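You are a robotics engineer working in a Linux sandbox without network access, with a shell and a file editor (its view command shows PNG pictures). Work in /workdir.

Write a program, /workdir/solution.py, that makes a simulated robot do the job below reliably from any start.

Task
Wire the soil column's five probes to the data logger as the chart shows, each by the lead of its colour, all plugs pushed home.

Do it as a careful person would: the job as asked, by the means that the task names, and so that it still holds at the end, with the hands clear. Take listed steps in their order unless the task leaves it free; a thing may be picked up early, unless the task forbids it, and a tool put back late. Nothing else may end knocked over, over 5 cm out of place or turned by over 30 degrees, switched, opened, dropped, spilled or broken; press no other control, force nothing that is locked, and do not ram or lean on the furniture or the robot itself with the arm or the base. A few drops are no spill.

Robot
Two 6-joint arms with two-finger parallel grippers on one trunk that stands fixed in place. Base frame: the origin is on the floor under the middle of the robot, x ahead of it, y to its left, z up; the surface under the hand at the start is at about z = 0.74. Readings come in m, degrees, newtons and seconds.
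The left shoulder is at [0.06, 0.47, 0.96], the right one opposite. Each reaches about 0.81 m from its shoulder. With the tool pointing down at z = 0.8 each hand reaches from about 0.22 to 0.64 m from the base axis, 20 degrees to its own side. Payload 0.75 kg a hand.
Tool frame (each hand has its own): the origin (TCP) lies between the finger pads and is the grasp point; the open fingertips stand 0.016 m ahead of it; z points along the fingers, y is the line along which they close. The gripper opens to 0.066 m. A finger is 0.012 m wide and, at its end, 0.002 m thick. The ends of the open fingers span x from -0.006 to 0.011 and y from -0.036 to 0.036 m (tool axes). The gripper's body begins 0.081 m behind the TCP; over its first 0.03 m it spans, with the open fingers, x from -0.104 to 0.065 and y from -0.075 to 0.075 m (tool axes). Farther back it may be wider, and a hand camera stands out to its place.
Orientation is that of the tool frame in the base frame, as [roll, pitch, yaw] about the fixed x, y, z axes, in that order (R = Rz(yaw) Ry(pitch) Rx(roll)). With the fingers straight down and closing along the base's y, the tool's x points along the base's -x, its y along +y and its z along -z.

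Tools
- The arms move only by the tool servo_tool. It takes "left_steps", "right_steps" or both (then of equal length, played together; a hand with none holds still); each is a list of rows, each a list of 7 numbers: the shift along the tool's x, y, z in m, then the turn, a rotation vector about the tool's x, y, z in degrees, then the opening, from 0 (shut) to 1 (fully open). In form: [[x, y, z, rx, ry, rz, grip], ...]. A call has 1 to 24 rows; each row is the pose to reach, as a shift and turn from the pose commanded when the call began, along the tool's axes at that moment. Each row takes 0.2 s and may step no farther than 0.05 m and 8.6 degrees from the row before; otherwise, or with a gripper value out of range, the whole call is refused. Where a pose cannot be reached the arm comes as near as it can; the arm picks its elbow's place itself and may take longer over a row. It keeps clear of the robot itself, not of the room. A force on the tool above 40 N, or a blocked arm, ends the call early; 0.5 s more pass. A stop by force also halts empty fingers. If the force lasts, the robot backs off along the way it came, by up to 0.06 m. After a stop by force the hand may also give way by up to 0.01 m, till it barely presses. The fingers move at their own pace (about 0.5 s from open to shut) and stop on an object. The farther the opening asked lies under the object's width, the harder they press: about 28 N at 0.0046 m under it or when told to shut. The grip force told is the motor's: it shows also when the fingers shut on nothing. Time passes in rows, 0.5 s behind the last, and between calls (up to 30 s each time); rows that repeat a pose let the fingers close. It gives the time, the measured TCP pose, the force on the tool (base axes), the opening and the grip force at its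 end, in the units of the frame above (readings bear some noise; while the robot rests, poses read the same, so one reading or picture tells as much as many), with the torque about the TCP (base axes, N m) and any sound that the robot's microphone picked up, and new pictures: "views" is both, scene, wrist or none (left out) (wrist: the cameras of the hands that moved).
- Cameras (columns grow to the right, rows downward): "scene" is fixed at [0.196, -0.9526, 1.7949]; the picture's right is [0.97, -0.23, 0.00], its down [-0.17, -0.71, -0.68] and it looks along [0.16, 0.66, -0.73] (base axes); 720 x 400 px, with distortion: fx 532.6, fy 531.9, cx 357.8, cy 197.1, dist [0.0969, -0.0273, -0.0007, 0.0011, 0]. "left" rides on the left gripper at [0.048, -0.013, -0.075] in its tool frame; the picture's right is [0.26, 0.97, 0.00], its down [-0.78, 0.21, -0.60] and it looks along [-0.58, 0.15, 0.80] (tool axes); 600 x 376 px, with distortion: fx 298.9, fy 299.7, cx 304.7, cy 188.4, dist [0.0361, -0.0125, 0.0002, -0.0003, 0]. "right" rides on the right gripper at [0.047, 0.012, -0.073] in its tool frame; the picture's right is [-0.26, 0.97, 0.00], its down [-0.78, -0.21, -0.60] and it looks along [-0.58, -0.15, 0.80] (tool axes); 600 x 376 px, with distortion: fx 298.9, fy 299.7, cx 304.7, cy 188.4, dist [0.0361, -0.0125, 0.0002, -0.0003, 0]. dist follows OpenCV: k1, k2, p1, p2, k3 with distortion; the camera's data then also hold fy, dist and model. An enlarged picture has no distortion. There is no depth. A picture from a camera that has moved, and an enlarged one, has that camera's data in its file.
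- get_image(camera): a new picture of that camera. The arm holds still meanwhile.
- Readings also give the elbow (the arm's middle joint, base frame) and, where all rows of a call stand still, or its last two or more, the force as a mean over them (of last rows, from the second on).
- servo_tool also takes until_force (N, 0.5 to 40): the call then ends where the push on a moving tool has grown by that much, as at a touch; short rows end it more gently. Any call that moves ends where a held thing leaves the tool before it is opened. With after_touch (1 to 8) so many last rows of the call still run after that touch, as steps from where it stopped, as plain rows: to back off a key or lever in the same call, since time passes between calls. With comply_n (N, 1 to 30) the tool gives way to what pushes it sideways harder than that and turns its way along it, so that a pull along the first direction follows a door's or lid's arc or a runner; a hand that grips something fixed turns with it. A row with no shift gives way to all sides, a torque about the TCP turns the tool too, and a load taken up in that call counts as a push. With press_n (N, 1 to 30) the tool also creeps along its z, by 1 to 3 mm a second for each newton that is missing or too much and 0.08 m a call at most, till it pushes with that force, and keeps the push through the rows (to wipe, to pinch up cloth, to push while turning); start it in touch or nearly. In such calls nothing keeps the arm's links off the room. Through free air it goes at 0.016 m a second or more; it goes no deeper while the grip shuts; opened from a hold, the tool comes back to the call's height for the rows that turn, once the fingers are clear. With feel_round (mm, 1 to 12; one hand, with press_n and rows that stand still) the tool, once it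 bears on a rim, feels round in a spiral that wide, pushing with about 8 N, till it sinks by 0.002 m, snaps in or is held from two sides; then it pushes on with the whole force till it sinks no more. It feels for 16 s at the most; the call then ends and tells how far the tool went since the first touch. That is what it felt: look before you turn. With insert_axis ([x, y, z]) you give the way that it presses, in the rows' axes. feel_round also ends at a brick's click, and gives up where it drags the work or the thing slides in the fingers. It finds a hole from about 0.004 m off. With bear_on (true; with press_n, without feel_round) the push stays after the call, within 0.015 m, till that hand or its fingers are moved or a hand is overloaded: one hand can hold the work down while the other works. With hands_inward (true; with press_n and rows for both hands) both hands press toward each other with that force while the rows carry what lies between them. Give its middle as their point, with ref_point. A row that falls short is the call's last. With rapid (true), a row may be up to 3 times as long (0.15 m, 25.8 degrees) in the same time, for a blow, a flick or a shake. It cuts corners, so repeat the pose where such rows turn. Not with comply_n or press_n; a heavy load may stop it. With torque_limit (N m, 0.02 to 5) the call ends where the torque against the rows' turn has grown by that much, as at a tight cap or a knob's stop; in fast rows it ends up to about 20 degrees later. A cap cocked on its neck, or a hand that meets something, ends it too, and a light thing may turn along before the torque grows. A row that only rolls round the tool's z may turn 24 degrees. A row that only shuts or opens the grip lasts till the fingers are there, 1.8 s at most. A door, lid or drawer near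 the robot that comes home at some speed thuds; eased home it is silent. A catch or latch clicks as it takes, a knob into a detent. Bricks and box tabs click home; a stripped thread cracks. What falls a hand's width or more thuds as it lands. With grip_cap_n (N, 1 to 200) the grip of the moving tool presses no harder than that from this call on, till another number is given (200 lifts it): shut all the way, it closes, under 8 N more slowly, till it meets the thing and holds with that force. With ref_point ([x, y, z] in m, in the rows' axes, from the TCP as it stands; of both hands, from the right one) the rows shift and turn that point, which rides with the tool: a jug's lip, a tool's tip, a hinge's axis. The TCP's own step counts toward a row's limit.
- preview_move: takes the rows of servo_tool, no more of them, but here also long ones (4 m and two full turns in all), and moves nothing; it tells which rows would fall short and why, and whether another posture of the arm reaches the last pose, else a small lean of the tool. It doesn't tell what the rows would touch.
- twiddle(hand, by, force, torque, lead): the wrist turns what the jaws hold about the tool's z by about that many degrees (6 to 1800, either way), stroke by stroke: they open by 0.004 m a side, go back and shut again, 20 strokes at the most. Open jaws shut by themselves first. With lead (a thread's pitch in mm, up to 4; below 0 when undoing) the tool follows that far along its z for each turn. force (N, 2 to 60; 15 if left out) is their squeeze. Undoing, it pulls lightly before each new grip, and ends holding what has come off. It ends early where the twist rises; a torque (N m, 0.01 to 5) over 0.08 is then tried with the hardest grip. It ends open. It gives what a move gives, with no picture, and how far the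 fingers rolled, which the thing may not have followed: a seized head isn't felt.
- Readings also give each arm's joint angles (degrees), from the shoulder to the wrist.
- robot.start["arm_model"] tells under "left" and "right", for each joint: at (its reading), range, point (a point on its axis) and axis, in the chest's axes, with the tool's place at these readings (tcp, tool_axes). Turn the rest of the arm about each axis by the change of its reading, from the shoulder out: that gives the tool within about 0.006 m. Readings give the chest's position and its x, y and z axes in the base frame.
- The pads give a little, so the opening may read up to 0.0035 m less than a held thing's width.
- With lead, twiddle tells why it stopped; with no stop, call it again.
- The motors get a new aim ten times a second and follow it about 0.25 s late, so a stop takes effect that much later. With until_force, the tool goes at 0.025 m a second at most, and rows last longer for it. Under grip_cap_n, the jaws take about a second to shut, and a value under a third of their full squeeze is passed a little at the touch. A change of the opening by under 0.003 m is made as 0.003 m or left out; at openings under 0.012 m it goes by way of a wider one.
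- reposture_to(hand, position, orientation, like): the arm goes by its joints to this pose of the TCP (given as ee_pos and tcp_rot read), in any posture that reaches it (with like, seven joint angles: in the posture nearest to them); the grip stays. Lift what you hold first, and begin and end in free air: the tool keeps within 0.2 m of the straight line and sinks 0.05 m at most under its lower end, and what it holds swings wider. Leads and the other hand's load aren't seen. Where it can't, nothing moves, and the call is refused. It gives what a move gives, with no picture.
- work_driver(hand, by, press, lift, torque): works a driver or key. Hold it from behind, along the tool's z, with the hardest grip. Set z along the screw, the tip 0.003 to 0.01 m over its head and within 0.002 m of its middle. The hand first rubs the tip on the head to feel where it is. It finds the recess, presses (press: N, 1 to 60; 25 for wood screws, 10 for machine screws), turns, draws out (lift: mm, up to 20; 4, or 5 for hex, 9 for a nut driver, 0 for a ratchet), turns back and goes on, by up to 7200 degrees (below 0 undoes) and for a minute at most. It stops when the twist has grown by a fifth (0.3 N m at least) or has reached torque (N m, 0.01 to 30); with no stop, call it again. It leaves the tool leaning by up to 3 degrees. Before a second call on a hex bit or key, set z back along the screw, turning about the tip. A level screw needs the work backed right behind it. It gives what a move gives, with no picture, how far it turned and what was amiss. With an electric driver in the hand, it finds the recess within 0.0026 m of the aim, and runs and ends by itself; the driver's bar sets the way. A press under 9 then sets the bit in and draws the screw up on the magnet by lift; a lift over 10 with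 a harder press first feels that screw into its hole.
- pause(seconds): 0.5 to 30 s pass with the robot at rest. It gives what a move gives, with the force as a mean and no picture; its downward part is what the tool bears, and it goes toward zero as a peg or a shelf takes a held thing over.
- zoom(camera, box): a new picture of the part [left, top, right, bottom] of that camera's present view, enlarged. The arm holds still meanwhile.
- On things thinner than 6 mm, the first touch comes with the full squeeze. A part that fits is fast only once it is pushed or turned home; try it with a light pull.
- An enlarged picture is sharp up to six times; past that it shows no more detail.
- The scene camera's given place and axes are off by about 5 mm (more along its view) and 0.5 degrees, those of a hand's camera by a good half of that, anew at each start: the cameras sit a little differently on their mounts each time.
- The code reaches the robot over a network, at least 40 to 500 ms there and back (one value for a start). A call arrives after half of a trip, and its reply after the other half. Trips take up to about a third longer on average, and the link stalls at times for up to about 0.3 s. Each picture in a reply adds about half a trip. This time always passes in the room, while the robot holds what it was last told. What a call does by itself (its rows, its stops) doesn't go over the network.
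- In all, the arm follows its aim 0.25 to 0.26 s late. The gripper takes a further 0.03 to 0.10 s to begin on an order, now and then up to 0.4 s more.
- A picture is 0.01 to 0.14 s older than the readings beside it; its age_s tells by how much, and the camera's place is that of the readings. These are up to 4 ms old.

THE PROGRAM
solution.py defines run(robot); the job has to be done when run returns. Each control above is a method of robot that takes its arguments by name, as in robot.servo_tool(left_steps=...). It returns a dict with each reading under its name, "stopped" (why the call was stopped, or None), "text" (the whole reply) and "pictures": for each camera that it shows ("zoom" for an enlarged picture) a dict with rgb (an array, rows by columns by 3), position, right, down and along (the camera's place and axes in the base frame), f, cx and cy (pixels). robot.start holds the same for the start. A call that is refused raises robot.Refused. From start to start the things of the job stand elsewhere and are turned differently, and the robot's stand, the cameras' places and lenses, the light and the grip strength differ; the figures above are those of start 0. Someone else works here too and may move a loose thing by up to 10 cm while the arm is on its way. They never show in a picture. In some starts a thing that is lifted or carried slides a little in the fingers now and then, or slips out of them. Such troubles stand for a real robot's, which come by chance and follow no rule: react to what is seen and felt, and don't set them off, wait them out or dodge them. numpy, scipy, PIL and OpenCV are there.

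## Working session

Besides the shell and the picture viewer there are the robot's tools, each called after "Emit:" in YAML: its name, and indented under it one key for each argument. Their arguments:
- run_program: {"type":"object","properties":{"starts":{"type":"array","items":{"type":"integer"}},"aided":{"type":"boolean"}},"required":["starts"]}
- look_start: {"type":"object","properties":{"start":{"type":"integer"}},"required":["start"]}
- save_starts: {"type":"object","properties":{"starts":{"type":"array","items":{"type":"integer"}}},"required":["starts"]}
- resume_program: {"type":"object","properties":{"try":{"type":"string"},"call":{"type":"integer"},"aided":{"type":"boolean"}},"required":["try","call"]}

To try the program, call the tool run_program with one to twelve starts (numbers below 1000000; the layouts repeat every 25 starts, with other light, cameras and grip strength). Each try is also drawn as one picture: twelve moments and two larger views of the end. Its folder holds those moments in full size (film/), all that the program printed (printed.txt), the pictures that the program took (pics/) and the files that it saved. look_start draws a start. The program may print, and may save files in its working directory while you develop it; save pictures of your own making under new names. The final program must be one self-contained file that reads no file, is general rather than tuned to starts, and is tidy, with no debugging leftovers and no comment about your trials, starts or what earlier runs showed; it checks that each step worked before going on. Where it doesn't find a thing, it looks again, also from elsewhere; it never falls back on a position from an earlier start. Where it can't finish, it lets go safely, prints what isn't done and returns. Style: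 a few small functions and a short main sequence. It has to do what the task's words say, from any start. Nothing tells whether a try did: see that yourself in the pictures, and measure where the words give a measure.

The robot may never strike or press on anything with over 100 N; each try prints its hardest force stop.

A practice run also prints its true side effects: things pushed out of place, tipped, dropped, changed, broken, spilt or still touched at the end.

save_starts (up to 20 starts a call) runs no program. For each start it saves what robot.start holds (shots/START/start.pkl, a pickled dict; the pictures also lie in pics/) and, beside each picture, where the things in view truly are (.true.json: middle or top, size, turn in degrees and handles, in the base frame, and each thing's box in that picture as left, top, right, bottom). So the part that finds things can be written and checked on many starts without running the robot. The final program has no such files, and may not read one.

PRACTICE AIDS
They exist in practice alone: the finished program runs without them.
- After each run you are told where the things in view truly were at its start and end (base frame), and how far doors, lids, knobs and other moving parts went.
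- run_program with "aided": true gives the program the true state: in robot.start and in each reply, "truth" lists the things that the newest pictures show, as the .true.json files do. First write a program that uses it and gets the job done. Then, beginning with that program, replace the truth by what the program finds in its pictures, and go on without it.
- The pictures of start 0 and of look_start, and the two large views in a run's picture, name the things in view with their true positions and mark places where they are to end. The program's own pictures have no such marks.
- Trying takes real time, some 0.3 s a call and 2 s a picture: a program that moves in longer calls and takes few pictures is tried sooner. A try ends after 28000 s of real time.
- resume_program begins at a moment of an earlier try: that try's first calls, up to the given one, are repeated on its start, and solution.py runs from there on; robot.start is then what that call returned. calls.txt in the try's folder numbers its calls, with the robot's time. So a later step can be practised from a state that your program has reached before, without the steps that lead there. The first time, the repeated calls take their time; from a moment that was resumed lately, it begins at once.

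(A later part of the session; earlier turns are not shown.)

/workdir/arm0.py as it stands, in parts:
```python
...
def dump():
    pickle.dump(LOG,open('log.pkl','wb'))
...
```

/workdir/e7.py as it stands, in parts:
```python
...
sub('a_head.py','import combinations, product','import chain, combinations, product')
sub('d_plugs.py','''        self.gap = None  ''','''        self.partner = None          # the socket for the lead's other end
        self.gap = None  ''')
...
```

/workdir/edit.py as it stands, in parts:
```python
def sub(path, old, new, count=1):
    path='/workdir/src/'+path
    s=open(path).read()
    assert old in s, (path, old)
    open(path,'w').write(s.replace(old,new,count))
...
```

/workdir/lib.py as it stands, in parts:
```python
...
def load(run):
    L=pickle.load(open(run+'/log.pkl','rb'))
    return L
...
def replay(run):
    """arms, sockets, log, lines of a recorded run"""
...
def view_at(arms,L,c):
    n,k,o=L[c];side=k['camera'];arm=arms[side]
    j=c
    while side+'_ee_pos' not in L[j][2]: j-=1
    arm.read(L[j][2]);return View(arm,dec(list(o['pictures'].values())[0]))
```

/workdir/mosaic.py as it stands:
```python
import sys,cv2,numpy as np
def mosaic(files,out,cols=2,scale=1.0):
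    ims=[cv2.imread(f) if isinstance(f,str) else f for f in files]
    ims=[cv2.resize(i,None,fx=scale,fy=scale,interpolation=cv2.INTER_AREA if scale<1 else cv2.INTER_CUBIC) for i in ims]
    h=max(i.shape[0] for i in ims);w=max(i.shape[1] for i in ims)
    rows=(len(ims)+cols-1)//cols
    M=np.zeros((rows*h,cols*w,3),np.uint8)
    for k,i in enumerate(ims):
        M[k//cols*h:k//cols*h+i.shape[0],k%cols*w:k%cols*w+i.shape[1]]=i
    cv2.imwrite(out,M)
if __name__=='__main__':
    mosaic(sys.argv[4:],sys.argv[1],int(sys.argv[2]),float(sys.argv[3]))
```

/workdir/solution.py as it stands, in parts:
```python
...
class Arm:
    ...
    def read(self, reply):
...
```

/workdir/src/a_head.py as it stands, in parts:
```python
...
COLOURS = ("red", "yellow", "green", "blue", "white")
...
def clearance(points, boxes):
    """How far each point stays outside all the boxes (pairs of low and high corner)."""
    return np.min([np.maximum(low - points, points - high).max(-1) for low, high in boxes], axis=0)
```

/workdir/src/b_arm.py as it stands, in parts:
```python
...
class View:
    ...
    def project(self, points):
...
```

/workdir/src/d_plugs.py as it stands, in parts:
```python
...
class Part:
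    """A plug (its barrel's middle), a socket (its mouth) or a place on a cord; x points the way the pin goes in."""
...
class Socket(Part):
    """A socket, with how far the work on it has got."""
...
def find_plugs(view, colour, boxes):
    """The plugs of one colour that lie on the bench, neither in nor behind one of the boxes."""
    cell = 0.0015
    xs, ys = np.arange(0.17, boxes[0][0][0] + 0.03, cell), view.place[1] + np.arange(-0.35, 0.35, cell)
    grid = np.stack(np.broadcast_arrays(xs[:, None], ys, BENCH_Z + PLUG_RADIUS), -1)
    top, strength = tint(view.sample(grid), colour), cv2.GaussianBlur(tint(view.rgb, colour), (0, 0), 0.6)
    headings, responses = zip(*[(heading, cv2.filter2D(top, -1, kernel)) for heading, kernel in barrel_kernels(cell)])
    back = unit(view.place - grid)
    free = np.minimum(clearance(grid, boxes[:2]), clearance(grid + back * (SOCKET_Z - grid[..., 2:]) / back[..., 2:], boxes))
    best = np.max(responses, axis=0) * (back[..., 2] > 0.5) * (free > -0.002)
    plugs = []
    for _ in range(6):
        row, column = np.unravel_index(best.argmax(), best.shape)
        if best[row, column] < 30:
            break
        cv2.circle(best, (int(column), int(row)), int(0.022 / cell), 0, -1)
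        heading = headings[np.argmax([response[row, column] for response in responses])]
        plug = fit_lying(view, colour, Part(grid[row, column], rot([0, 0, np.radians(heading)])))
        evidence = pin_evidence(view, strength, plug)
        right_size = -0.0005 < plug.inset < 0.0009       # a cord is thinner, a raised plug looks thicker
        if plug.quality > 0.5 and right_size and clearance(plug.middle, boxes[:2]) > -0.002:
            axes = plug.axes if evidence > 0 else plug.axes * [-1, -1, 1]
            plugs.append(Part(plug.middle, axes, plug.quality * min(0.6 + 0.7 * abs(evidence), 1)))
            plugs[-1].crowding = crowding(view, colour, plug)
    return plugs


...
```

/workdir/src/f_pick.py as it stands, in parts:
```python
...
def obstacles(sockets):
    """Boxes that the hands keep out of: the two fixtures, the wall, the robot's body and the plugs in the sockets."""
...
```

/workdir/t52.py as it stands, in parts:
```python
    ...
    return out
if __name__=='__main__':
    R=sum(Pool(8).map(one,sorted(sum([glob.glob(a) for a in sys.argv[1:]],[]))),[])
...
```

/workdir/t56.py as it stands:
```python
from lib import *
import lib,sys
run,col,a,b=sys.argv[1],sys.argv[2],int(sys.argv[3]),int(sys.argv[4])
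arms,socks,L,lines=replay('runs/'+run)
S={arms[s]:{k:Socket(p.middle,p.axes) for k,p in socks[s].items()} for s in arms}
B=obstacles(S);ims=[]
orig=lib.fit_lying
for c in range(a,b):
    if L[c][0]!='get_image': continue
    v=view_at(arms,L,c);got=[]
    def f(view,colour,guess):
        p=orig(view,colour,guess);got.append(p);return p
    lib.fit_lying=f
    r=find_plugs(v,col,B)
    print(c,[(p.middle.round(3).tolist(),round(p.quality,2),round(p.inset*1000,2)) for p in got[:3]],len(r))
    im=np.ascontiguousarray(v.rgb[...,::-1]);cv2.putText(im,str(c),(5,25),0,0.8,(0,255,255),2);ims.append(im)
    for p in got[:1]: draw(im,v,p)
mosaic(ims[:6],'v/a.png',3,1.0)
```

```bash
cd /workdir && cat src/g_insert.py src/h_main.py src/z_debug.py
```

```text
# ---------------------------------------------------------------- plugging in

GOOD_HOLD = Part(HOLD, tool_axes(0, 15).T)       # a plug as it should lie in the hand's frame


def measure_held(arm, view, colour, held):
    """The plug in the hand's frame; once measured, it counts as slid only where the picture clearly shows so."""
    if abs(arm.width - HELD_WIDTH) > 0.003:
        raise Trouble(f"the {colour} plug slipped from the fingers")
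    best = held
    mark = fit_plug(view, colour, held.carried(*view.hand), [0.0004] * 3 + [0.006] * 2, [0.001]).quality if held.quality else 0
    kept=mark  # DEBUG
    for slide, swing in ((0, 0), (0, 0.25), (0, -0.25), (-0.006, 0), (0, 0.5), (0, -0.5), (-0.012, 0)):
        guess = Part(held.at(slide), rot([0, swing, 0]) @ held.axes).carried(*view.hand)
        plug = fit_plug(view, colour, guess, [0.006, 0.002, 0.004, 0.15, 0.03]).seen_from(*view.hand)
        between_fingers = abs(plug.middle[1]) < 0.002 and abs(plug.pin[1]) < 0.028 and plug.middle[2] < 0.023
        if between_fingers and plug.quality > np.clip(mark + 0.08, 0.4, 0.68):
            best, mark = plug, plug.quality
        if mark > 0.68 and abs(best.pin[1]) < 0.018:
            break
    say('   held',len(LOG)-1,(best.middle*1000).round(1),'tilt',np.degrees(np.arctan2(best.pin[2],-best.pin[0])).round(1),'yaw',np.degrees(best.pin[1]).round(1),round(best.quality,2),'KEPT %.2f'%kept if best is held else '')
    if not best.quality:
        raise Trouble(f"the {colour} plug does not show between the fingers")
    return best


def aligned(held, socket, roll, depth):
    """The hand's pose at which the pin's tip is this deep in the socket (below zero: before it)."""
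    axes = tool_axes(heading_of(socket.pin), 15, roll)
    turn = np.cross(axes @ held.pin, socket.pin)
    axes = rot(unit(turn + 1e-9) * np.arccos(np.clip(axes @ held.pin @ socket.pin, -1, 1))) @ axes
    return socket.at(depth - PLUG_TIP) - DROOP * UP - axes @ held.middle, axes


def face_clearance(arm, held, socket, roll):
    """How far the hand stays from the socket's face when it has pushed the plug home."""
    face = socket.middle - [0, 0.1, 0.1], np.array([*socket.middle[:2] + 0.1, BENCH_Z + FIXTURE[arm.side][1]])
    return hand_clearance(*aligned(held, socket, roll, HOME_DEPTH), 0.024, [face])


def best_roll(arm, held, socket):
    """The roll about the pin that leaves the joints room and keeps the hand off the socket's face."""
    def merit(roll):
        postures = [arm.posture(*aligned(held, socket, roll, depth)) for depth in (-0.08, 0.025)]
        room = min(-99 if joints is None else min(arm.room(joints), 20) for joints in postures)
        return room - abs(roll) / 10 + 2000 * min(face_clearance(arm, held, socket, roll), 0)

    return max(-arm.sign * np.arange(0, 31, 5), key=merit)


def sits_well(arm, held, socket, roll):
    """Whether the plug lies deep in the fingers, and so that they stay clear of the socket's face."""
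    return held.middle[2] < 0.0175 and face_clearance(arm, held, socket, roll) > -0.003


def tip_in(arm, held, socket):
    """The pin's tip in the socket's frame: depth, to the left, up."""
    return (held.carried(*arm.pose()).at(PLUG_TIP) + DROOP * UP - socket.middle) @ socket.axes


def look_at_held(arm, colour, held, socket):
    """Measure the held plug over the plain bench; returns it and the roll with which it goes into the socket."""
    for pose in over_bench(arm, socket.at(-0.135) + [0, 0.03 * arm.sign, 0], (55, 40, 70, 25, 0), [0.105]):
        arm.move(*pose)
    view = arm.zoom(held.carried(*arm.pose()).at(np.array([-PLUG_HALF, PLUG_TIP])))
    held = measure_held(arm, view, colour, Part(held.middle, held.axes))
    return held, best_roll(arm, held, socket)


def approach(arm, colour, held, socket, roll):
    """Bring the pin's tip to the socket's mouth, correcting both by sight; returns them as last seen."""
    for depth, height in ((-0.07, 0.025), (-0.035, 0), (-0.018, 0), (-0.01, 0), (-0.005, 0), (-0.002, 0)):
        if not sits_well(arm, held, socket, roll):
            raise Trouble(f"the {colour} plug sits badly in the fingers")
        place, axes = aligned(held, socket, roll, depth)
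        arm.move(place + height * UP, axes)
        if -0.04 < depth < -0.015:
            held, view = measure_at(arm, colour, held, socket)
            socket = fit_socket(view, socket)
    return held, socket


def push_home(arm, held, socket, roll):
    """Push the pin in along its axis, harder where it sticks.  Returns whether it snapped home."""
    force, lead, tip = 3.0, np.zeros(3), tip_in(arm, held, socket)
    say('   tip',(tip*1000).round(1))
    arm.snapped = False
    for _ in range(45):
        place, axes = aligned(held, socket, roll, tip[0])
        reply = arm.press(place + socket.axes @ lead, axes, force * socket.pin)
        last, tip = tip, tip_in(arm, held, socket)
        say('   push',len(LOG)-1,force,(tip*1000).round(1),arm.force,reply['stopped'],'SNAP' if 'snap' in reply['text'] else '','POP' if 'pop' in reply['text'] else '')
        if reply["stopped"]:
            return False
        if arm.snapped or tip[0] > HOME_DEPTH + 0.004 or force > (13 if tip[0] < 0.007 else 28):
            break
        if tip[0] - last[0] < (0.0012 if force < 12 else 0.0006):
            force += 2 if tip[0] < 0.005 or force > 12 else 3
        lead = np.clip(lead - tip * [0, 0.5, 0.5], -0.003, 0.003)     # steer against the pin's leaning
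    arm.rest()           # under the lasting push the pin goes the rest of the way
    arm.relax()
    return arm.snapped


def draw_out(arm, held, socket, roll):
    """Pull the held plug straight back until its pin is free."""
    for force in range(3, 31, 3):
        depth = tip_in(arm, held, socket)[0]
        if depth < -0.003:
            break
        arm.press(*aligned(held, socket, roll, depth - 0.002), -force * socket.pin)
    arm.move(*aligned(held, socket, roll, -0.04))


def measure_at(arm, colour, held, socket):
    """The held plug and a picture that shows it with the socket."""
    view = arm.zoom(np.vstack([held.carried(*arm.pose()).at(-PLUG_HALF), socket.middle]))
    return measure_held(arm, view, colour, held), view


def plug_in(arm, colour, held, socket):
    """Carry the held plug to its socket, push it in and let go."""
    for _ in range(3):
        held, roll = look_at_held(arm, colour, held, socket)
        say('  roll',roll)
        held, mouth = approach(arm, colour, held, socket, roll)
        socket.snapped = push_home(arm, held, mouth, roll)
        if socket.snapped:
            return let_go(arm)
        depth, *aside = tip_in(arm, measure_at(arm, colour, held, mouth)[0], mouth)
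        say('  entered',round(depth*1000,1),(np.array(aside)*1000).round(1))
        if depth > ENTERED and np.hypot(*aside) < 0.003:
            return let_go(arm)
        draw_out(arm, held, mouth, roll)
    raise Trouble(f"the {colour} plug would not go in")


def seat_gap(view, socket):
    """How far a plug stands off this socket, told by its black boot between barrel and cord; None if there is none."""
    behind = np.r_[np.arange(-0.01, BOOT_LENGTH - 0.0025, 0.0005), BOOT_LENGTH + np.arange(0.002, 0.0055, 0.0005)]
    barrel, cord = behind < 0, behind > BOOT_LENGTH
    gaps = np.arange(-0.003, 0.013, 0.00025)
    line = socket.at(-2 * PLUG_HALF - behind - gaps[:, None]) + BOOT_RADIUS * UP
    value = np.array([view.sample(line + side * socket.axes[:, 1]).max(2) for side in np.linspace(-0.004, 0.004, 9)])
    value[..., cord] = value[..., cord].max(0)       # the cord may bend aside
    value, bright = value[2:-2], barrel | cord
    likeness = unit(value - value.mean(2, keepdims=True) + 1e-6) @ unit(bright - bright.mean())
    seen = gaps[likeness.argmax(1)][likeness.max(1) > 0.92]
    say('   seat',len(LOG)-1,(seen*1000).round(1),likeness.max().round(2))
    return seen.min() if len(seen) else None


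def seat(arm, socket):
    """Look how far a plug stands off this socket; while it does, take hold of it anew and push."""
    roll = best_roll(arm, GOOD_HOLD, socket)
    place, axes = aligned(GOOD_HOLD, socket, roll, HOME_DEPTH - 0.005)
    for pushes_left in (3, 2, 1, 0):
        arm.opening = 0.028
        arm.move(place - 0.055 * axes[:, 2], axes)
        socket.gap = seat_gap(arm.zoom(socket.at(np.array([-0.05, 0.0]))), socket)
        if socket.gap is None or socket.done or not pushes_left:
            return
        depth = HOME_DEPTH - socket.gap
        for height in (0.025, 0.008, 0):
            arm.move(aligned(GOOD_HOLD, socket, roll, depth)[0] - height * axes[:, 2], axes)
        arm.grip(0)
        say('  regrip',arm.width,round(socket.gap*1000,1))
        if abs(arm.width - HELD_WIDTH) < 0.002:
            plug = Part(socket.at(depth - PLUG_TIP) - DROOP * UP, socket.axes)
            socket.snapped = push_home(arm, plug.seen_from(*arm.pose()), socket, roll)
        let_go(arm)


# ---------------------------------------------------------------- the job

def next_colour(found, sockets):
    """First a plug at a fixture's foot.  Else one whose cord won't come to hang over another and that no lead
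    crowds; of those first one that a cord might sweep off the bench's near edge, then the nearest to its socket."""
    def cost(colour):
        offsets = [plug.middle - sockets[colour].middle for other, plug in found.items() if other != colour]
        covered = sum(abs(offset[1]) < 0.06 and offset[0] > -0.11 for offset in offsets)
        distance = sockets[colour].middle[0] - found[colour].middle[0]
        hindrance = -3 if distance < AT_FOOT else 3 * covered + 2 * (found[colour].crowding > CROWDED)
        return hindrance + 1.5 * sockets[colour].attempts + (-distance if distance > NEAR_EDGE else distance)

    return min(found, key=cost)


def connect(arm, colour, guess, socket, boxes):
    """One attempt to take a plug from the bench and put it in its socket, or to draw it to where it can be taken."""
    attempt = socket.attempts
    socket.attempts += 1
    try:
        plug = look_closely(arm, colour, guess, boxes, attempt)
        grasps = [grasp for grasp in BARREL_GRASPS if grasp.opening <= (0.028, 0.024, 0.021)[attempt % 3]]
        grasp = plan_grasp(arm, plug, grasps, boxes, 0.001)
        hemmed_in = plug.crowding > CROWDED or clearance(plug.middle, boxes[:2]) < AT_FOOT
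        if (not grasp or attempt % 4 == 3 or hemmed_in and attempt < 2) and drag(arm, colour, plug, socket, boxes):
            return
        if not grasp:
            raise Trouble(f"the hand cannot get at the {colour} plug")
        plug_in(arm, colour, pick(arm, colour, plug, grasp), socket)
        seat(arm, socket)
    except Trouble as trouble:
        say('TROUBLE',len(LOG)-1,trouble)
        print(trouble)
        x = np.clip(guess.middle[0] - socket.middle[0], -0.19, -0.11) + socket.middle[0] - 0.025 * (attempt % 3)
        put_down(arm, [x, guess.middle[1]])


def wire(arm, sockets):
    """Put this hand's end of each lead in its socket."""
    row = sockets[arm]
    while todo := [colour for colour, socket in row.items() if socket.gap is None and socket.attempts < ATTEMPTS]:
        found = scan(arm, todo, obstacles(sockets))
        if not found:
            raise Trouble(f"the {arm.side} hand finds no more plugs")
        colour = next_colour(found, row)
        say('==',arm.side,colour,len(LOG),found[colour].middle,round(heading_of(found[colour].pin)),round(found[colour].quality,2),{c:round(float(p.crowding),2) for c,p in found.items()})
        connect(arm, colour, found[colour], row[colour], obstacles(sockets))


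def inspect(arm, sockets):
    """Go along this hand's row and see that each plug is still home."""
    row = sorted(sockets[arm].values(), key=lambda socket: socket.middle[1])
    travel(arm, row[0].middle + [-0.12, 0, 0.1], tool_axes(0, 15, best_roll(arm, GOOD_HOLD, row[0])))
    for socket in row:
        seat(arm, socket)


def park(arm):
    travel(arm, [0.27, 0.47 * arm.sign, 1.03], tool_axes(0, 0))


def twice(step, *arguments):
    """Try a step once more if it fails."""
    try:
        return step(*arguments)
    except Trouble as trouble:
        print(trouble)
        return step(*arguments)


def learn_layout(left, right):
    """For each arm, the socket that each colour belongs in."""
    park(right)
    probes, sightings = twice(survey_sockets, left)
    channels = twice(find_channels, left, probes)
    say(channels)
    park(left)
    inputs, _ = twice(survey_sockets, right)
    park(right)
    sockets = {left: probes_by_colour(probes, sightings), right: {colour: inputs[channels[colour] - 1] for colour in COLOURS}}
    for colour in COLOURS:
        sockets[left][colour].partner, sockets[right][colour].partner = sockets[right][colour], sockets[left][colour]
    return sockets


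def work(step, arm, sockets):
    """Let one arm do a step, as far as it gets, and then stand clear."""
    try:
        step(arm, sockets)
    except Trouble as trouble:
        say('BROKE OFF',len(LOG)-1,trouble)
        print(trouble)
        arm.grip(0.028)
    twice(park, arm)


def not_done(sockets):
    return [f"{colour} at the {'probes' if arm.side == 'left' else 'logger'}"
            for arm, row in sockets.items() for colour, socket in row.items() if not socket.done]


def main(robot):
    arms, sockets = (Arm(robot, "left"), Arm(robot, "right")), None
    try:
        sockets = learn_layout(*arms)
        for _ in range(ROUNDS):
            for step, arm in product((wire, inspect), arms):
                work(step, arm, sockets)
            if not not_done(sockets):
                return print("All ten plugs are home.")
    except Trouble as trouble:
        say('GAVE UP',len(LOG)-1,trouble)
        print(trouble)
    print("Not plugged in:", ", ".join(not_done(sockets)) if sockets else "all leads")


import pickle, traceback
np.set_printoptions(precision=4, suppress=True, linewidth=200)
LOG=[];DEBUG={}
OUT=open('out.txt','w') if __name__!='lib' else None
def say(*a): print(*a,file=OUT,flush=True)
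def trace(arm,place,axes,o):
    p,R=arm.pose()
    say('  ',len(LOG)-1,arm.side[0],'to',np.asarray(place),'err',((p-place)*1000).round(1),'' if axes is None else np.degrees(rotvec(R@axes.T)).round(1),'F',arm.force,'w',arm.width,'t',o['t'],o['text'].split('t: ')[0][:260].strip(),[l for l in o['text'].split('\n') if 'heard' in l])
def slim(o):
    o=dict(o)
    if 'pictures' in o: o['pictures']={c:{**p,'rgb':cv2.imencode('.jpg',np.ascontiguousarray(p['rgb']),[1,97,cv2.IMWRITE_JPEG_SAMPLING_FACTOR,cv2.IMWRITE_JPEG_SAMPLING_FACTOR_444])[1]} for c,p in o['pictures'].items()}
    return o
class Rec:
    def __init__(s, robot):
        s.r=robot; s.Refused=robot.Refused; s.start=robot.start
        LOG.append(('start',{},slim(robot.start)))
    def __getattr__(s,n):
        f=getattr(s.r,n)
        def g(**k):
            if len(LOG)>2300: raise RuntimeError('too many calls')
            o=f(**k); LOG.append((n,k,slim(o)))
            return o
        return g
def run(robot):
    try:
        main(Rec(robot))
    except Exception:
        say(traceback.format_exc()); print(traceback.format_exc()[-400:])
    finally:
        pickle.dump(LOG,open('log.pkl','wb'))
```

```bash
cd /workdir && cat src/c_sockets.py src/e_chart.py; cat lib.py edit.py
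```

```text
# ---------------------------------------------------------------- sockets and calibration

def sample_at(image, pixels):
    return map_coordinates(image, [pixels[..., 1], pixels[..., 0]], order=1, mode="nearest")


def ellipse_spokes(ellipse, count=32):
    (_, _), (width, height), angle = ellipse
    turn = np.linspace(0, 2 * np.pi, count, endpoint=False)
    spokes = (width * np.cos(turn) + 1j * height * np.sin(turn)) / 2 * np.exp(1j * np.radians(angle))
    return np.c_[spokes.real, spokes.imag]


def refine_disc(value, ellipse):
    """Fit the rim of a dark blob; returns the ellipse if it is a black disc round a metal ring."""
    radii = np.linspace(0, 1.5, 31)
    for _ in range(2):
        spokes = ellipse_spokes(ellipse)
        profile = sample_at(value, ellipse[0] + spokes[:, None] * radii[:, None])
        rise = np.clip(np.diff(profile[:, 14:]), 0, None) ** 2 + 1e-6
        rim = ellipse[0] + spokes * (rise @ (radii[14:-1] + 0.025) / rise.sum(1))[:, None]
        ellipse = cv2.fitEllipse(rim.astype(np.float32))
    mean = np.median(profile, 0)
    dark, around = mean[13:17].min(), mean[26]
    clear = np.percentile(profile[:, 26], 15) > 1.5 * dark + 8
    even = np.abs(profile - mean)[:, :17].mean() < 0.13 * (around - dark)
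    hollow = mean[0] < dark + 0.5 * (around - dark) and mean[5:11].max() > dark + 2
    return ellipse if clear and even and hollow else None


def find_discs(view):
    """The pixels at which a picture shows sockets."""
    value = cv2.GaussianBlur(view.rgb.max(2).astype(np.float32), (0, 0), 0.5)
    discs = []
    for limit in (35, 45, 60, 80, 105):
        contours, _ = cv2.findContours((value < limit).astype(np.uint8), cv2.RETR_LIST, cv2.CHAIN_APPROX_NONE)
        for contour in contours:
            if not 16 <= len(contour) <= 900:
                continue
            middle, size, angle = cv2.fitEllipse(contour)
            if not (min(size) > 5 and max(size) < 2.6 * min(size)):
                continue
            if abs(cv2.contourArea(contour) / (np.pi / 4 * size[0] * size[1]) - 1) > 0.08:
                continue
            if all(np.hypot(*(disc - middle)) > max(size) / 2 for disc in discs):
                ellipse = refine_disc(value, (middle, (size[0] + 1, size[1] + 1), angle))
                if ellipse:
                    discs.append(np.array(ellipse[0]))
    return np.reshape(discs, (-1, 2))


def socket_row(row, pitch):
    """The five sockets, from left to right, of a row given as middle and heading."""
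    return row[:3] + np.outer(np.arange(5) - 2, level(row[3] - 90)) * pitch


def match_discs(view, discs, sockets):
    """Pairs of socket number and pixel; the discs may all lie a little off to the same side."""
    expected = view.project(sockets)
    spacing = np.median(np.linalg.norm(np.diff(expected, axis=0), axis=1))
    offsets = (discs[:, None] - expected).reshape(-1, 2) / spacing
    agree = np.linalg.norm(offsets[:, None] - offsets, axis=2) < 0.2
    scores = agree.sum(1) - 3 * np.linalg.norm(offsets, axis=1)
    if not len(discs) or scores.max() < 0.3:
        return []
    return [(pair % 5, discs[pair // 5]) for pair in np.flatnonzero(agree[scores.argmax()])]


def whole_row(view, discs):
    """The five discs, from left to right, of a row that shows whole in this picture, or None."""
    length = 4 * SOCKET_PITCH[view.arm.side]
    for five in combinations(sorted(discs, key=lambda disc: -view.on_level(disc, SOCKET_Z)[0, 1]), 5):
        rays = view.rays(five)
        ends = rays[::4] * np.linalg.lstsq(rays[::4].T, rays[2], rcond=None)[0][:, None]
        row = view.place + np.linspace(*ends, 5) * length / np.linalg.norm(ends[0] - ends[1])
        in_line = np.linalg.norm(view.project(row) - five, axis=1).max() < 2.5
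        if in_line and abs(row[2, 2] - SOCKET_Z) < 0.045 and row[0, 1] - row[4, 1] > 0.9 * length:
            return five
    return None


def camera_shift(views):
    """How far the camera sits from its given place, told by the corners of the open fingers."""
    brightest = np.max([view.rgb.max(2) for view in views], axis=0)
    brightest = cv2.resize(brightest, None, fx=4, fy=4, interpolation=cv2.INTER_CUBIC)
    view, corners = copy(views[-1]), []
    view.update(np.zeros(12))
    for corner in FINGER_CORNERS:
        column, row = (4 * view.project(view.hand[0] + view.hand[1] @ corner)).astype(int)
        left, top = column - 160, row - 160
        patch = brightest[top:row + 200, left:column + 160]
        dark = (patch < np.mean(np.percentile(patch, [5, 80]))).astype(np.uint8)
        _, labels, stats, _ = cv2.connectedComponentsWithStats(cv2.morphologyEx(dark, cv2.MORPH_OPEN, np.ones((3, 3))))
        rows, columns = np.nonzero(labels == 1 + stats[1:, cv2.CC_STAT_AREA].argmax())
        near = corner[1] * view.mount[0][1] > 0
        reach = -rows - np.sign(corner[1]) * columns * (1.0 if near else 0.45)
        tip = reach > reach.max() - 2
        corners.append((np.array([left + columns[tip].mean(), top + rows[tip].mean()]) + 0.5) / 4 - 0.5)
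    rays = view.rays(corners) @ view.hand[1]
    depths = np.linalg.lstsq(np.c_[-rays[0], rays[1]], FINGER_CORNERS[1] - FINGER_CORNERS[0], rcond=None)[0]
    return (FINGER_CORNERS - rays * depths[:, None]).mean(0) - view.mount[0]


def adjust(arm, sightings, row, shift, loss="soft_l1"):
    """Fit the arm's errors and the row to the sightings; returns the row and the misses in pixels."""
    expected = np.r_[np.zeros(6), shift, np.zeros(3), row[:2], SOCKET_Z, 0]
    spread = np.r_[np.radians([0.3, 1, 1, 2, 2, 2]), [0.0005] * 3, np.radians([0.3] * 3), 0.1, 0.1, 0.002, 2]

    def misses(guess):
        sockets, result = socket_row(guess[12:], SOCKET_PITCH[arm.side]), []
        for view, pairs in sightings:
            view.update(guess[:12])
            result += [view.project(sockets[number]) - pixel for number, pixel in pairs]
        return np.ravel(result)

    fit = least_squares(lambda guess: np.r_[misses(guess) / 0.4, (guess - expected) / spread],
                        np.r_[arm.errors, row], x_scale=spread, loss=loss, max_nfev=25)
    arm.errors = fit.x[:12]
    return fit.x[12:], np.linalg.norm(misses(fit.x).reshape(-1, 2), axis=1)


def aim(view, point, pixel_row, distance, axes):
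    """The TCP's place from which the camera, with these tool axes, shows a point in this pixel row."""
    pixel = view.middle[0] - 0.15 * (pixel_row - 70) * view.arm.sign, pixel_row
    offset = view.place + unit(view.rays(pixel)[0]) * distance - view.hand[0]
    return point - axes @ (offset @ view.hand[1])


def find_row(arm):
    """Look about until one picture shows all five of this hand's sockets; returns it and their discs."""
    axes = tool_axes(-15 * arm.sign, 33, -9 * arm.sign)
    for x, y in ((0.43, 0.0), (0.48, 0.0), (0.43, 0.1), (0.43, -0.1), (0.48, 0.1), (0.48, -0.1), (0.38, 0.0)):
        place = np.array([x, ROW_Y[arm.side] + y, 0.945])
        for _ in range(3):
            if arm.posture(place, axes) is None:
                break
            view = arm.look_from(place, axes)
            discs = find_discs(view)
            five = whole_row(view, discs)
            if five is not None:
                return view, five
            if len(discs) < 2:
                break
            place = aim(view, np.median(view.on_level(discs, SOCKET_Z), axis=0), 65, 0.28, axes)
    raise Trouble(f"the {arm.side} hand's sockets were not found")


def survey_sockets(arm):
    """Find this hand's row of sockets and calibrate the arm on it.  Returns the sockets and the sightings."""
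    pitch = SOCKET_PITCH[arm.side]
    view, five = find_row(arm)
    sightings = [(view, list(enumerate(five)))]
    row, _ = adjust(arm, sightings, np.r_[view.on_level(five[2], SOCKET_Z)[0], 0], np.zeros(3))
    for heading, tilt, roll, distance, socket, pixel_row in SURVEY:
        axes = tool_axes(heading * arm.sign, tilt, roll * arm.sign)
        place = aim(view, row[:3] + [0, socket * pitch * arm.sign, 0], pixel_row, distance, axes)
        if arm.posture(place, axes) is not None:
            view = arm.look_from(place, axes)
            sightings.append((view, match_discs(view, find_discs(view), socket_row(row, pitch))))
            row, _ = adjust(arm, sightings, row, np.zeros(3))
    row, misses = adjust(arm, sightings, row, camera_shift([view for view, _ in sightings]), loss="cauchy")
    say(arm.side, 'cal', np.degrees(arm.errors[:6]).round(2), (arm.errors[6:9]*1000).round(1), np.degrees(arm.errors[9:]).round(2), row, len(misses), np.percentile(misses,[50,90]).round(2), [len(p) for v,p in sightings])
    if len(misses) < 15 or np.median(misses) > 1.5:
        raise Trouble(f"the {arm.side} arm could not be calibrated")
    return [Socket(place, rot([0, 0, np.radians(row[3])])) for place in socket_row(row, pitch)], sightings


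# Heading, tilt and roll of the hand, the camera's distance, and which socket it shows in which pixel row.
SURVEY = ((-25, 28, -25, 0.23, 0, 75), (0, 25, -30, 0.22, 0, 75), (25, 25, -10, 0.22, 0, 75),
          (25, 0, 0, 0.22, 0, 240), (0, 15, -10, 0.2, 1, 220), (0, 15, -10, 0.2, -1, 220),
          (0, -10, 0, 0.24, 0, 280), (-30, 0, 0, 0.22, 0, 240), (-30, 25, 15, 0.22, 0, 70))


# ---------------------------------------------------------------- chart and probes

def glyph(mask):
    """A mark cut out, scaled to a common size and normalised for comparison."""
    left, top, width, height = cv2.boundingRect((mask > 0.5 * mask.max()).astype(np.uint8))
    cut = cv2.resize(mask[top:top + height, left:left + width].astype(np.float32), (18, 26), interpolation=cv2.INTER_AREA)
    cut = cv2.GaussianBlur(np.pad(cut, 3), (0, 0), 1.3)[3:-3, 3:-3].ravel()
    return unit(cut - cut.mean())


def digit_scores(mask):
    """How much a mark is like each of the digits 1 to 5."""
    drawn = [[cv2.putText(np.zeros((120, 120), np.uint8), digit, (20, 100), font, 3, 1, 10) for digit in "12345"]
             for font in (cv2.FONT_HERSHEY_SIMPLEX, cv2.FONT_HERSHEY_DUPLEX, cv2.FONT_HERSHEY_COMPLEX)]
    return np.max([[glyph(digit) @ glyph(mask) for digit in font] for font in drawn], axis=0)


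def line_end(picture, colour):
    """Column and row of the right end of the chart's line of this colour, or None."""
    strength = cv2.blur(tint(picture, colour), (15, 1))
    lines = np.clip(strength - np.maximum(np.roll(strength, 14, 0), np.roll(strength, -14, 0)), 0, None)
    _, labels, stats, _ = cv2.connectedComponentsWithStats((lines > max(0.35 * lines.max(), 12)).astype(np.uint8))
    if len(stats) < 2 or stats[1:, cv2.CC_STAT_WIDTH].max() < 50:
        return None
    rows, columns = np.nonzero(labels == 1 + stats[1:, cv2.CC_STAT_WIDTH].argmax())
    return columns.max(), int(rows[columns > columns.max() - 20].mean())


def read_chart(view, middle):
    """The channel number for each colour, from a picture of the wall round this point, or None."""
    ups, lefts = np.arange(0.2, -0.2, -0.001), np.arange(0.3, -0.3, -0.001)
    picture = view.sample(middle + np.stack(np.broadcast_arrays(0.0, lefts, ups[:, None]), -1))
    ends = [line_end(picture, colour) for colour in COLOURS[:4]]
    if None in ends:
        return None
    pitch = int(np.diff(np.sort([row for _, row in ends])).min())
    if pitch < 15 or np.ptp([column for column, _ in ends]) > pitch:
        return None
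    scores = np.zeros((5, 5))        # the white lead gets the number that is left over
    for number, (column, row) in enumerate(ends):
        box = cv2.getRectSubPix(picture.max(2), (int(1.6 * pitch), pitch), (column + 0.6 * pitch, float(row)))
        ink = np.clip(np.median(box) - cv2.resize(box, None, fx=3, fy=3, interpolation=cv2.INTER_CUBIC), 0, None)
        _, labels, stats, centres = cv2.connectedComponentsWithStats((ink > 0.5 * ink.max()).astype(np.uint8))
        sizes = stats[:, 2:4] / (3 * pitch)
        marks = np.flatnonzero((sizes[:, 1] > 0.3) & (sizes[:, 0] > 0.12) & (sizes.max(1) < 0.72))
        if len(marks):
            mark = marks[np.linalg.norm(centres[marks] - np.array(ink.shape[::-1]) / 2, axis=1).argmin()]
            scores[number] = digit_scores(ink * cv2.dilate((labels == mark).astype(np.uint8), np.ones((5, 5))))
    digits = linear_sum_assignment(-scores)[1]
    say('chart',pitch,scores[:4].round(2).tolist())
    if np.any(scores.argmax(1)[:4] != digits[:4]) or scores.max(1)[:4].min() < 0.4:
        return None
    return dict(zip(COLOURS, digits + 1))


def find_channels(arm, probes):
    """Look at the chart on the wall, from several places if need be."""
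    middle = probes[2].middle + [0.2, -0.2, 0.16]
    for x, y, z in ((0.38, 0, 0.98), (0.43, 0.05, 1.0), (0.38, -0.06, 1.02), (0.38, 0.12, 0.98), (0.32, 0.05, 1.05)):
        place = np.array([x, max(middle[1] + y, 0.02), z])
        axes = tool_axes(heading_of(middle - place) - 8, 50)
        if arm.posture(place, axes) is not None:
            channels = read_chart(arm.look_from(place, axes), middle)
            if channels:
                return channels
    raise Trouble("the chart could not be read")


def probes_by_colour(probes, sightings):
    """Tell each probe's colour from its face round the socket."""
    scores = []
    for number, probe in enumerate(probes):
        face = probe.middle + rim(0, 0.0085)[None]
        rgb = np.median(np.vstack([view.sample(face)[0] for view, pairs in sightings if number in dict(pairs)]), axis=0)
        scores.append([tint(rgb, colour) / rgb.max() for colour in COLOURS])
    return {COLOURS[colour]: probes[number] for number, colour in zip(*linear_sum_assignment(-np.array(scores)))}


import pickle,json,glob,time,numpy as np
src=''.join(open(f).read() for f in sorted(glob.glob('/workdir/src/*.py')))
exec(src)
from mosaic import mosaic
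class Fake:
    def __init__(s,start): s.start=start
def load(run):
    L=pickle.load(open(run+'/log.pkl','rb'))
    return L
def dec(p):
    return p if p['rgb'].ndim==3 else {**p,'rgb':cv2.imdecode(p['rgb'],1)}
def draw(im,v,p,col=(255,0,255),shape=BARREL):
    pts,_=outline(v,shape,p);px=v.project(p.middle+pts@p.axes.T)
    cv2.polylines(im,[(px*16).astype(np.int32)],True,col,1,cv2.LINE_AA,4)
    t=v.project(p.at(PLUG_TIP if shape is BARREL else 0));cv2.circle(im,tuple((t*16).astype(int)),40,col,1,cv2.LINE_AA,4)
import re
def replay(run):
    """arms, sockets, log, lines of a recorded run"""
    L=load(run);lines=open(run+'/out.txt').read().split('\n');arms={};socks={}
    for l in lines:
        if ' cal ' in l:
            side=l.split()[0];a=[np.array(x.split(),float) for x in re.findall(r'\[([^\]]*)\]',l)[:4]]
            arm=Arm(Fake(L[0][2]),side);arm.errors=np.r_[np.radians(a[0]),a[1]/1000,np.radians(a[2])];arms[side]=arm
            S=[Part(p,rot([0,0,np.radians(a[3][3])])) for p in socket_row(a[3],SOCKET_PITCH[side])]
            socks[side]=dict(zip(COLOURS,S if side=='left' else [S[i] for i in (1,0,3,4,2)]))
    return arms,socks,L,lines
def view_at(arms,L,c):
    n,k,o=L[c];side=k['camera'];arm=arms[side]
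    j=c
    while side+'_ee_pos' not in L[j][2]: j-=1
    arm.read(L[j][2]);return View(arm,dec(list(o['pictures'].values())[0]))
def sub(path, old, new, count=1):
    path='/workdir/src/'+path
    s=open(path).read()
    assert old in s, (path, old)
    open(path,'w').write(s.replace(old,new,count))
def subf(path, name, new):
    """replace a top-level function"""
    import re
    path='/workdir/src/'+path
    s=open(path).read()
    m=re.search(r'^def '+name+r'\(.*?(?=^\S)|^def '+name+r'\(.*\Z',s,re.S|re.M)
    a=s.index('def '+name+'(');m=re.search(r'\n\n\n|\Z',s[a:])
    open(path,'w').write(s[:a]+new.strip('\n')+s[a+m.start():])
```

```bash
cd /workdir && nproc && cat > t57.py <<'EOF'
from lib import *
import lib,sys
from multiprocessing import Pool
def one(run):
    arms,socks,L,lines=replay(run)
    S={arms[s]:{k:Socket(p.middle,p.axes) for k,p in socks[s].items()} for s in arms}
    B=obstacles(S);out=[]
    orig=lib.fit_lying
    first=[int(l.split()[3]) for l in lines if l.startswith('==')]
    # the scan pictures before each choice
    cs=[c for c in range(first[0]-10,len(L)) if L[c][0]=='get_image']
    cs=[c for c in cs if abs(view_at(arms,L,c).hand[0][2]-0.98)<0.01]
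    for c in cs[::2]:
        v=view_at(arms,L,c)
        for col in COLOURS:
            got=[]
            def f(view,colour,guess):
                p=orig(view,colour,guess);got.append(p);return p
            lib.fit_lying=f
            find_plugs(v,col,B)
            for p in got:
                if p.quality>0.5 and clearance(p.middle,B[:2])>-0.002:
                    im=np.ascontiguousarray(v.rgb[...,::-1]);px=v.project(p.middle)
                    big=cv2.resize(cv2.getRectSubPix(im,(70,70),(float(px[0]),float(px[1]))),None,fx=2,fy=2,interpolation=cv2.INTER_CUBIC)
                    out.append((run,c,col,p.quality,p.inset,big))
    lib.fit_lying=orig
    return out
if __name__=='__main__':
    with Pool(4) as P: R=sum(P.map(one,sorted(glob.glob('runs/027_*'))),[])
    pickle.dump(R,open('/tmp/c57.pkl','wb'))
    ins=np.array([r[4] for r in R])*1000
    print(len(R),np.histogram(ins,[-3,-0.5,0,0.3,0.6,0.9,1.2,1.5,2,3,9]))
EOF
time python t57.py
```

```text
2
722 (array([  8,  93, 168,  74,   9,   3,   9,  93, 244,  21]), array([-3. , -0.5,  0. ,  0.3,  0.6,  0.9,  1.2,  1.5,  2. ,  3. ,  9. ]))
real	3m52.101s
user	6m35.073s
sys	0m9.626s
```

```bash
cd /workdir && cat > t58.py <<'EOF'
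from lib import *
R=pickle.load(open('/tmp/c57.pkl','rb'))
S=[r for r in R if r[4]>0.0009]
q=np.array([r[3] for r in S]);print(np.histogram(q,[0.5,0.6,0.7,0.8,0.9,1.01]))
S=sorted([r for r in S if r[4]<0.0024],key=lambda r:r[4])
print(len(S))
S=S[:25]+S[25::4]
ims=[]
for r in S[:72]:
    im=r[5].copy();cv2.putText(im,'%s %.2f %.1f'%(r[2][0],r[3],r[4]*1000),(2,14),0,0.5,(0,255,255),1);ims.append(im)
mosaic(ims,'v/a.png',12,1.0)
EOF
python t58.py
```

```text
(array([129,  64,  61,  65,  51]), array([0.5 , 0.6 , 0.7 , 0.8 , 0.9 , 1.01]))
201
```

View /workdir/v/a.png

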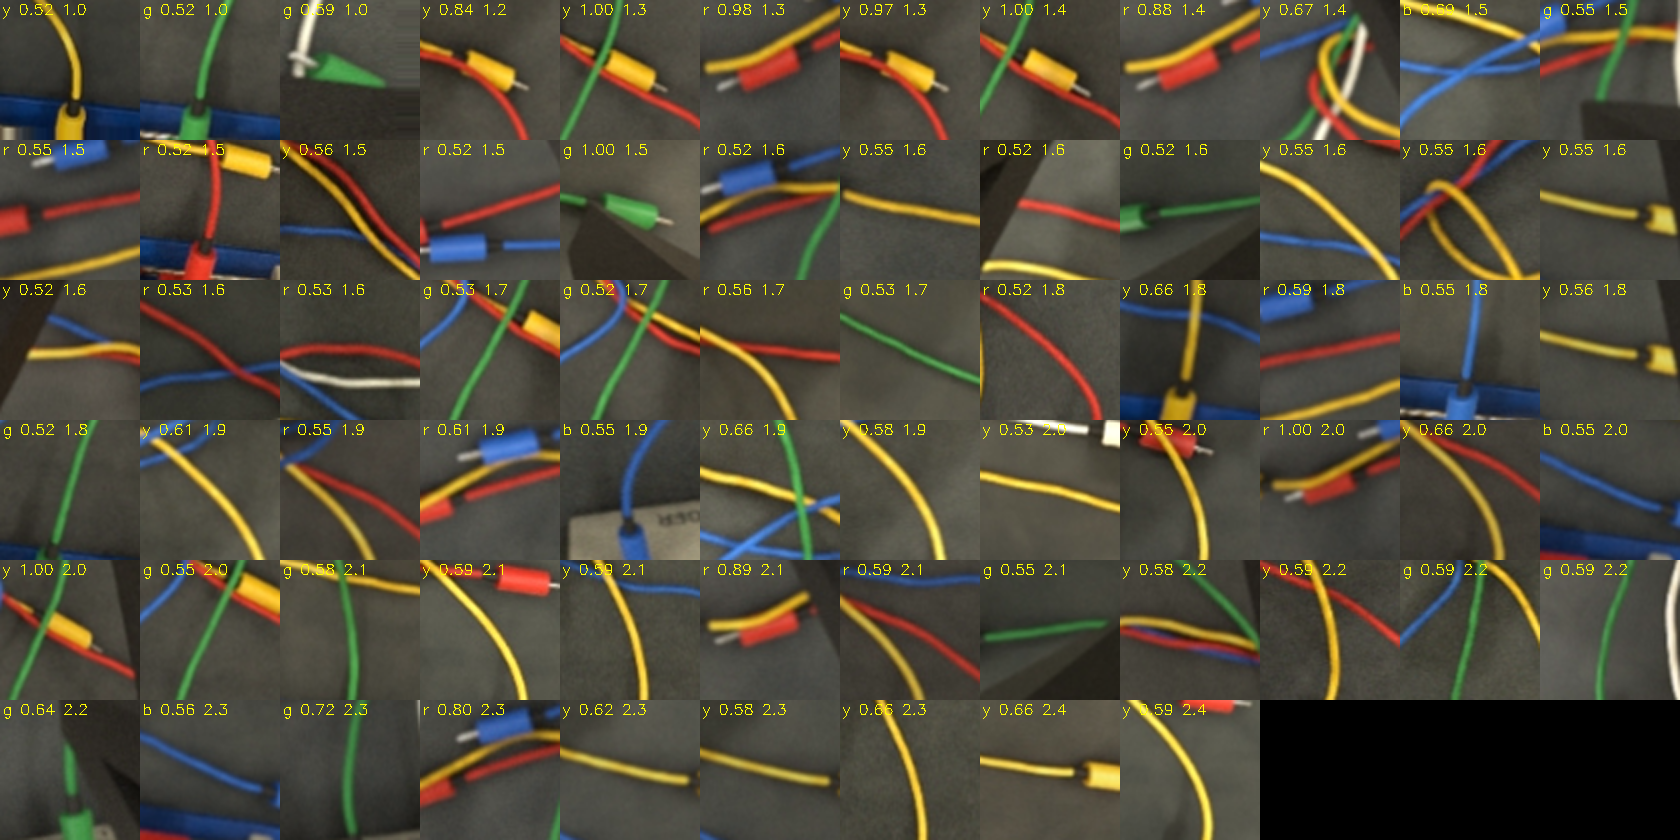

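```bash
cd /workdir && cat > t58.py <<'EOF'
from lib import *
R=pickle.load(open('/tmp/c57.pkl','rb'))
S=sorted([r for r in R if r[4]>0.0009 and r[3]>0.78 and r[4]<0.0028],key=lambda r:r[4])
print(len(S))
S=S[:36]+[r for r in R if r[4]<-0.0005]
ims=[]
for r in S[:72]:
    im=r[5].copy();cv2.putText(im,'%s %.2f %.1f'%(r[2][0],r[3],r[4]*1000),(2,14),0,0.5,(0,255,255),1);ims.append(im)
mosaic(ims,'v/a.png',12,1.0)
EOF
python t58.py
```

```text
67
```

View /workdir/v/a.png

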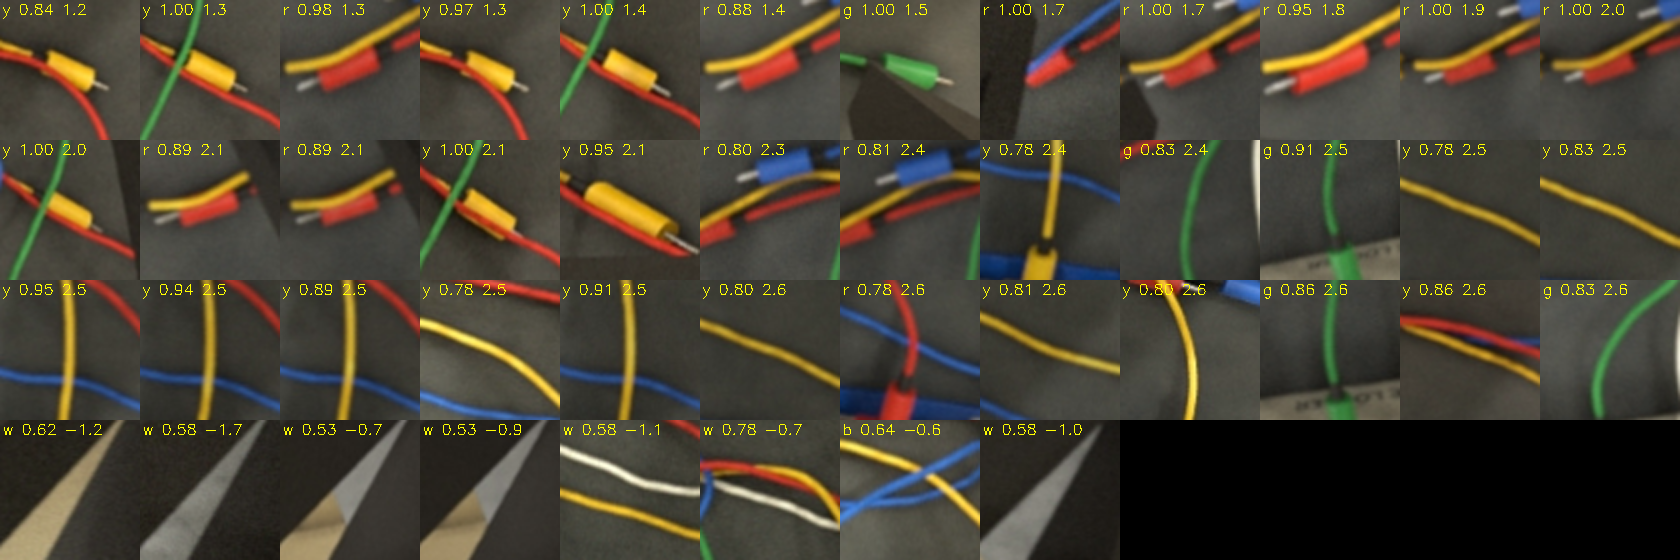

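```bash
cd /workdir && cp -r src src_bak_e6 && python - <<'EOF'
from edit import *
sub('d_plugs.py','''        right_size = -0.0005 < plug.inset < 0.0009       # a cord is thinner, a raised plug looks thicker
        if plug.quality > 0.5 and right_size and clearance(plug.middle, boxes[:2]) > -0.002:
            axes = plug.axes if evidence > 0 else plug.axes * [-1, -1, 1]
            plugs.append(Part(plug.middle, axes, plug.quality * min(0.6 + 0.7 * abs(evidence), 1)))
''','''        whole = plug.quality > 0.5 and -0.0005 < plug.inset < 0.0009       # a cord is thinner, a raised plug looks thicker
        covered = plug.quality > 0.82 and 0 < plug.inset < 0.0022          # another cord hides one of its sides
        if (whole or covered) and clearance(plug.middle, boxes[:2]) > -0.002:
            axes = plug.axes if evidence > 0 else plug.axes * [-1, -1, 1]
            quality = plug.quality * min(0.6 + 0.7 * abs(evidence), 1 if whole else 0.75)
            plugs.append(Part(plug.middle, axes, quality))
''')
EOF
python t56.py 027_start103 yellow 557 584; cat src/*.py > solution.py; python -c "import ast;ast.parse(open('solution.py').read())"
```

```text
557 [([0.466, 0.275, 0.747], np.float64(1.0), np.float64(1.43)), ([0.424, 0.183, 0.747], np.float64(0.38), np.float64(-0.11)), ([0.462, 0.253, 0.746], np.float64(0.47), np.float64(1.09))] 1
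563 [] 0
569 [([0.467, 0.279, 0.745], np.float64(1.0), np.float64(2.04)), ([0.368, 0.044, 0.746], np.float64(0.36), np.float64(0.69)), ([0.368, 0.068, 0.746], np.float64(0.38), np.float64(1.23))] 1
574 [] 0
580 [([0.466, 0.271, 0.745], np.float64(0.95), np.float64(2.14)), ([0.47, 0.285, 0.746], np.float64(0.45), np.float64(1.91)), ([0.463, 0.255, 0.746], np.float64(0.31), np.float64(1.21))] 1
583 [([0.466, 0.275, 0.746], np.float64(0.67), np.float64(1.87)), ([0.408, 0.153, 0.746], np.float64(0.17), np.float64(0.65)), ([0.428, 0.18, 0.747], np.float64(0.17), np.float64(0.71))] 0
```

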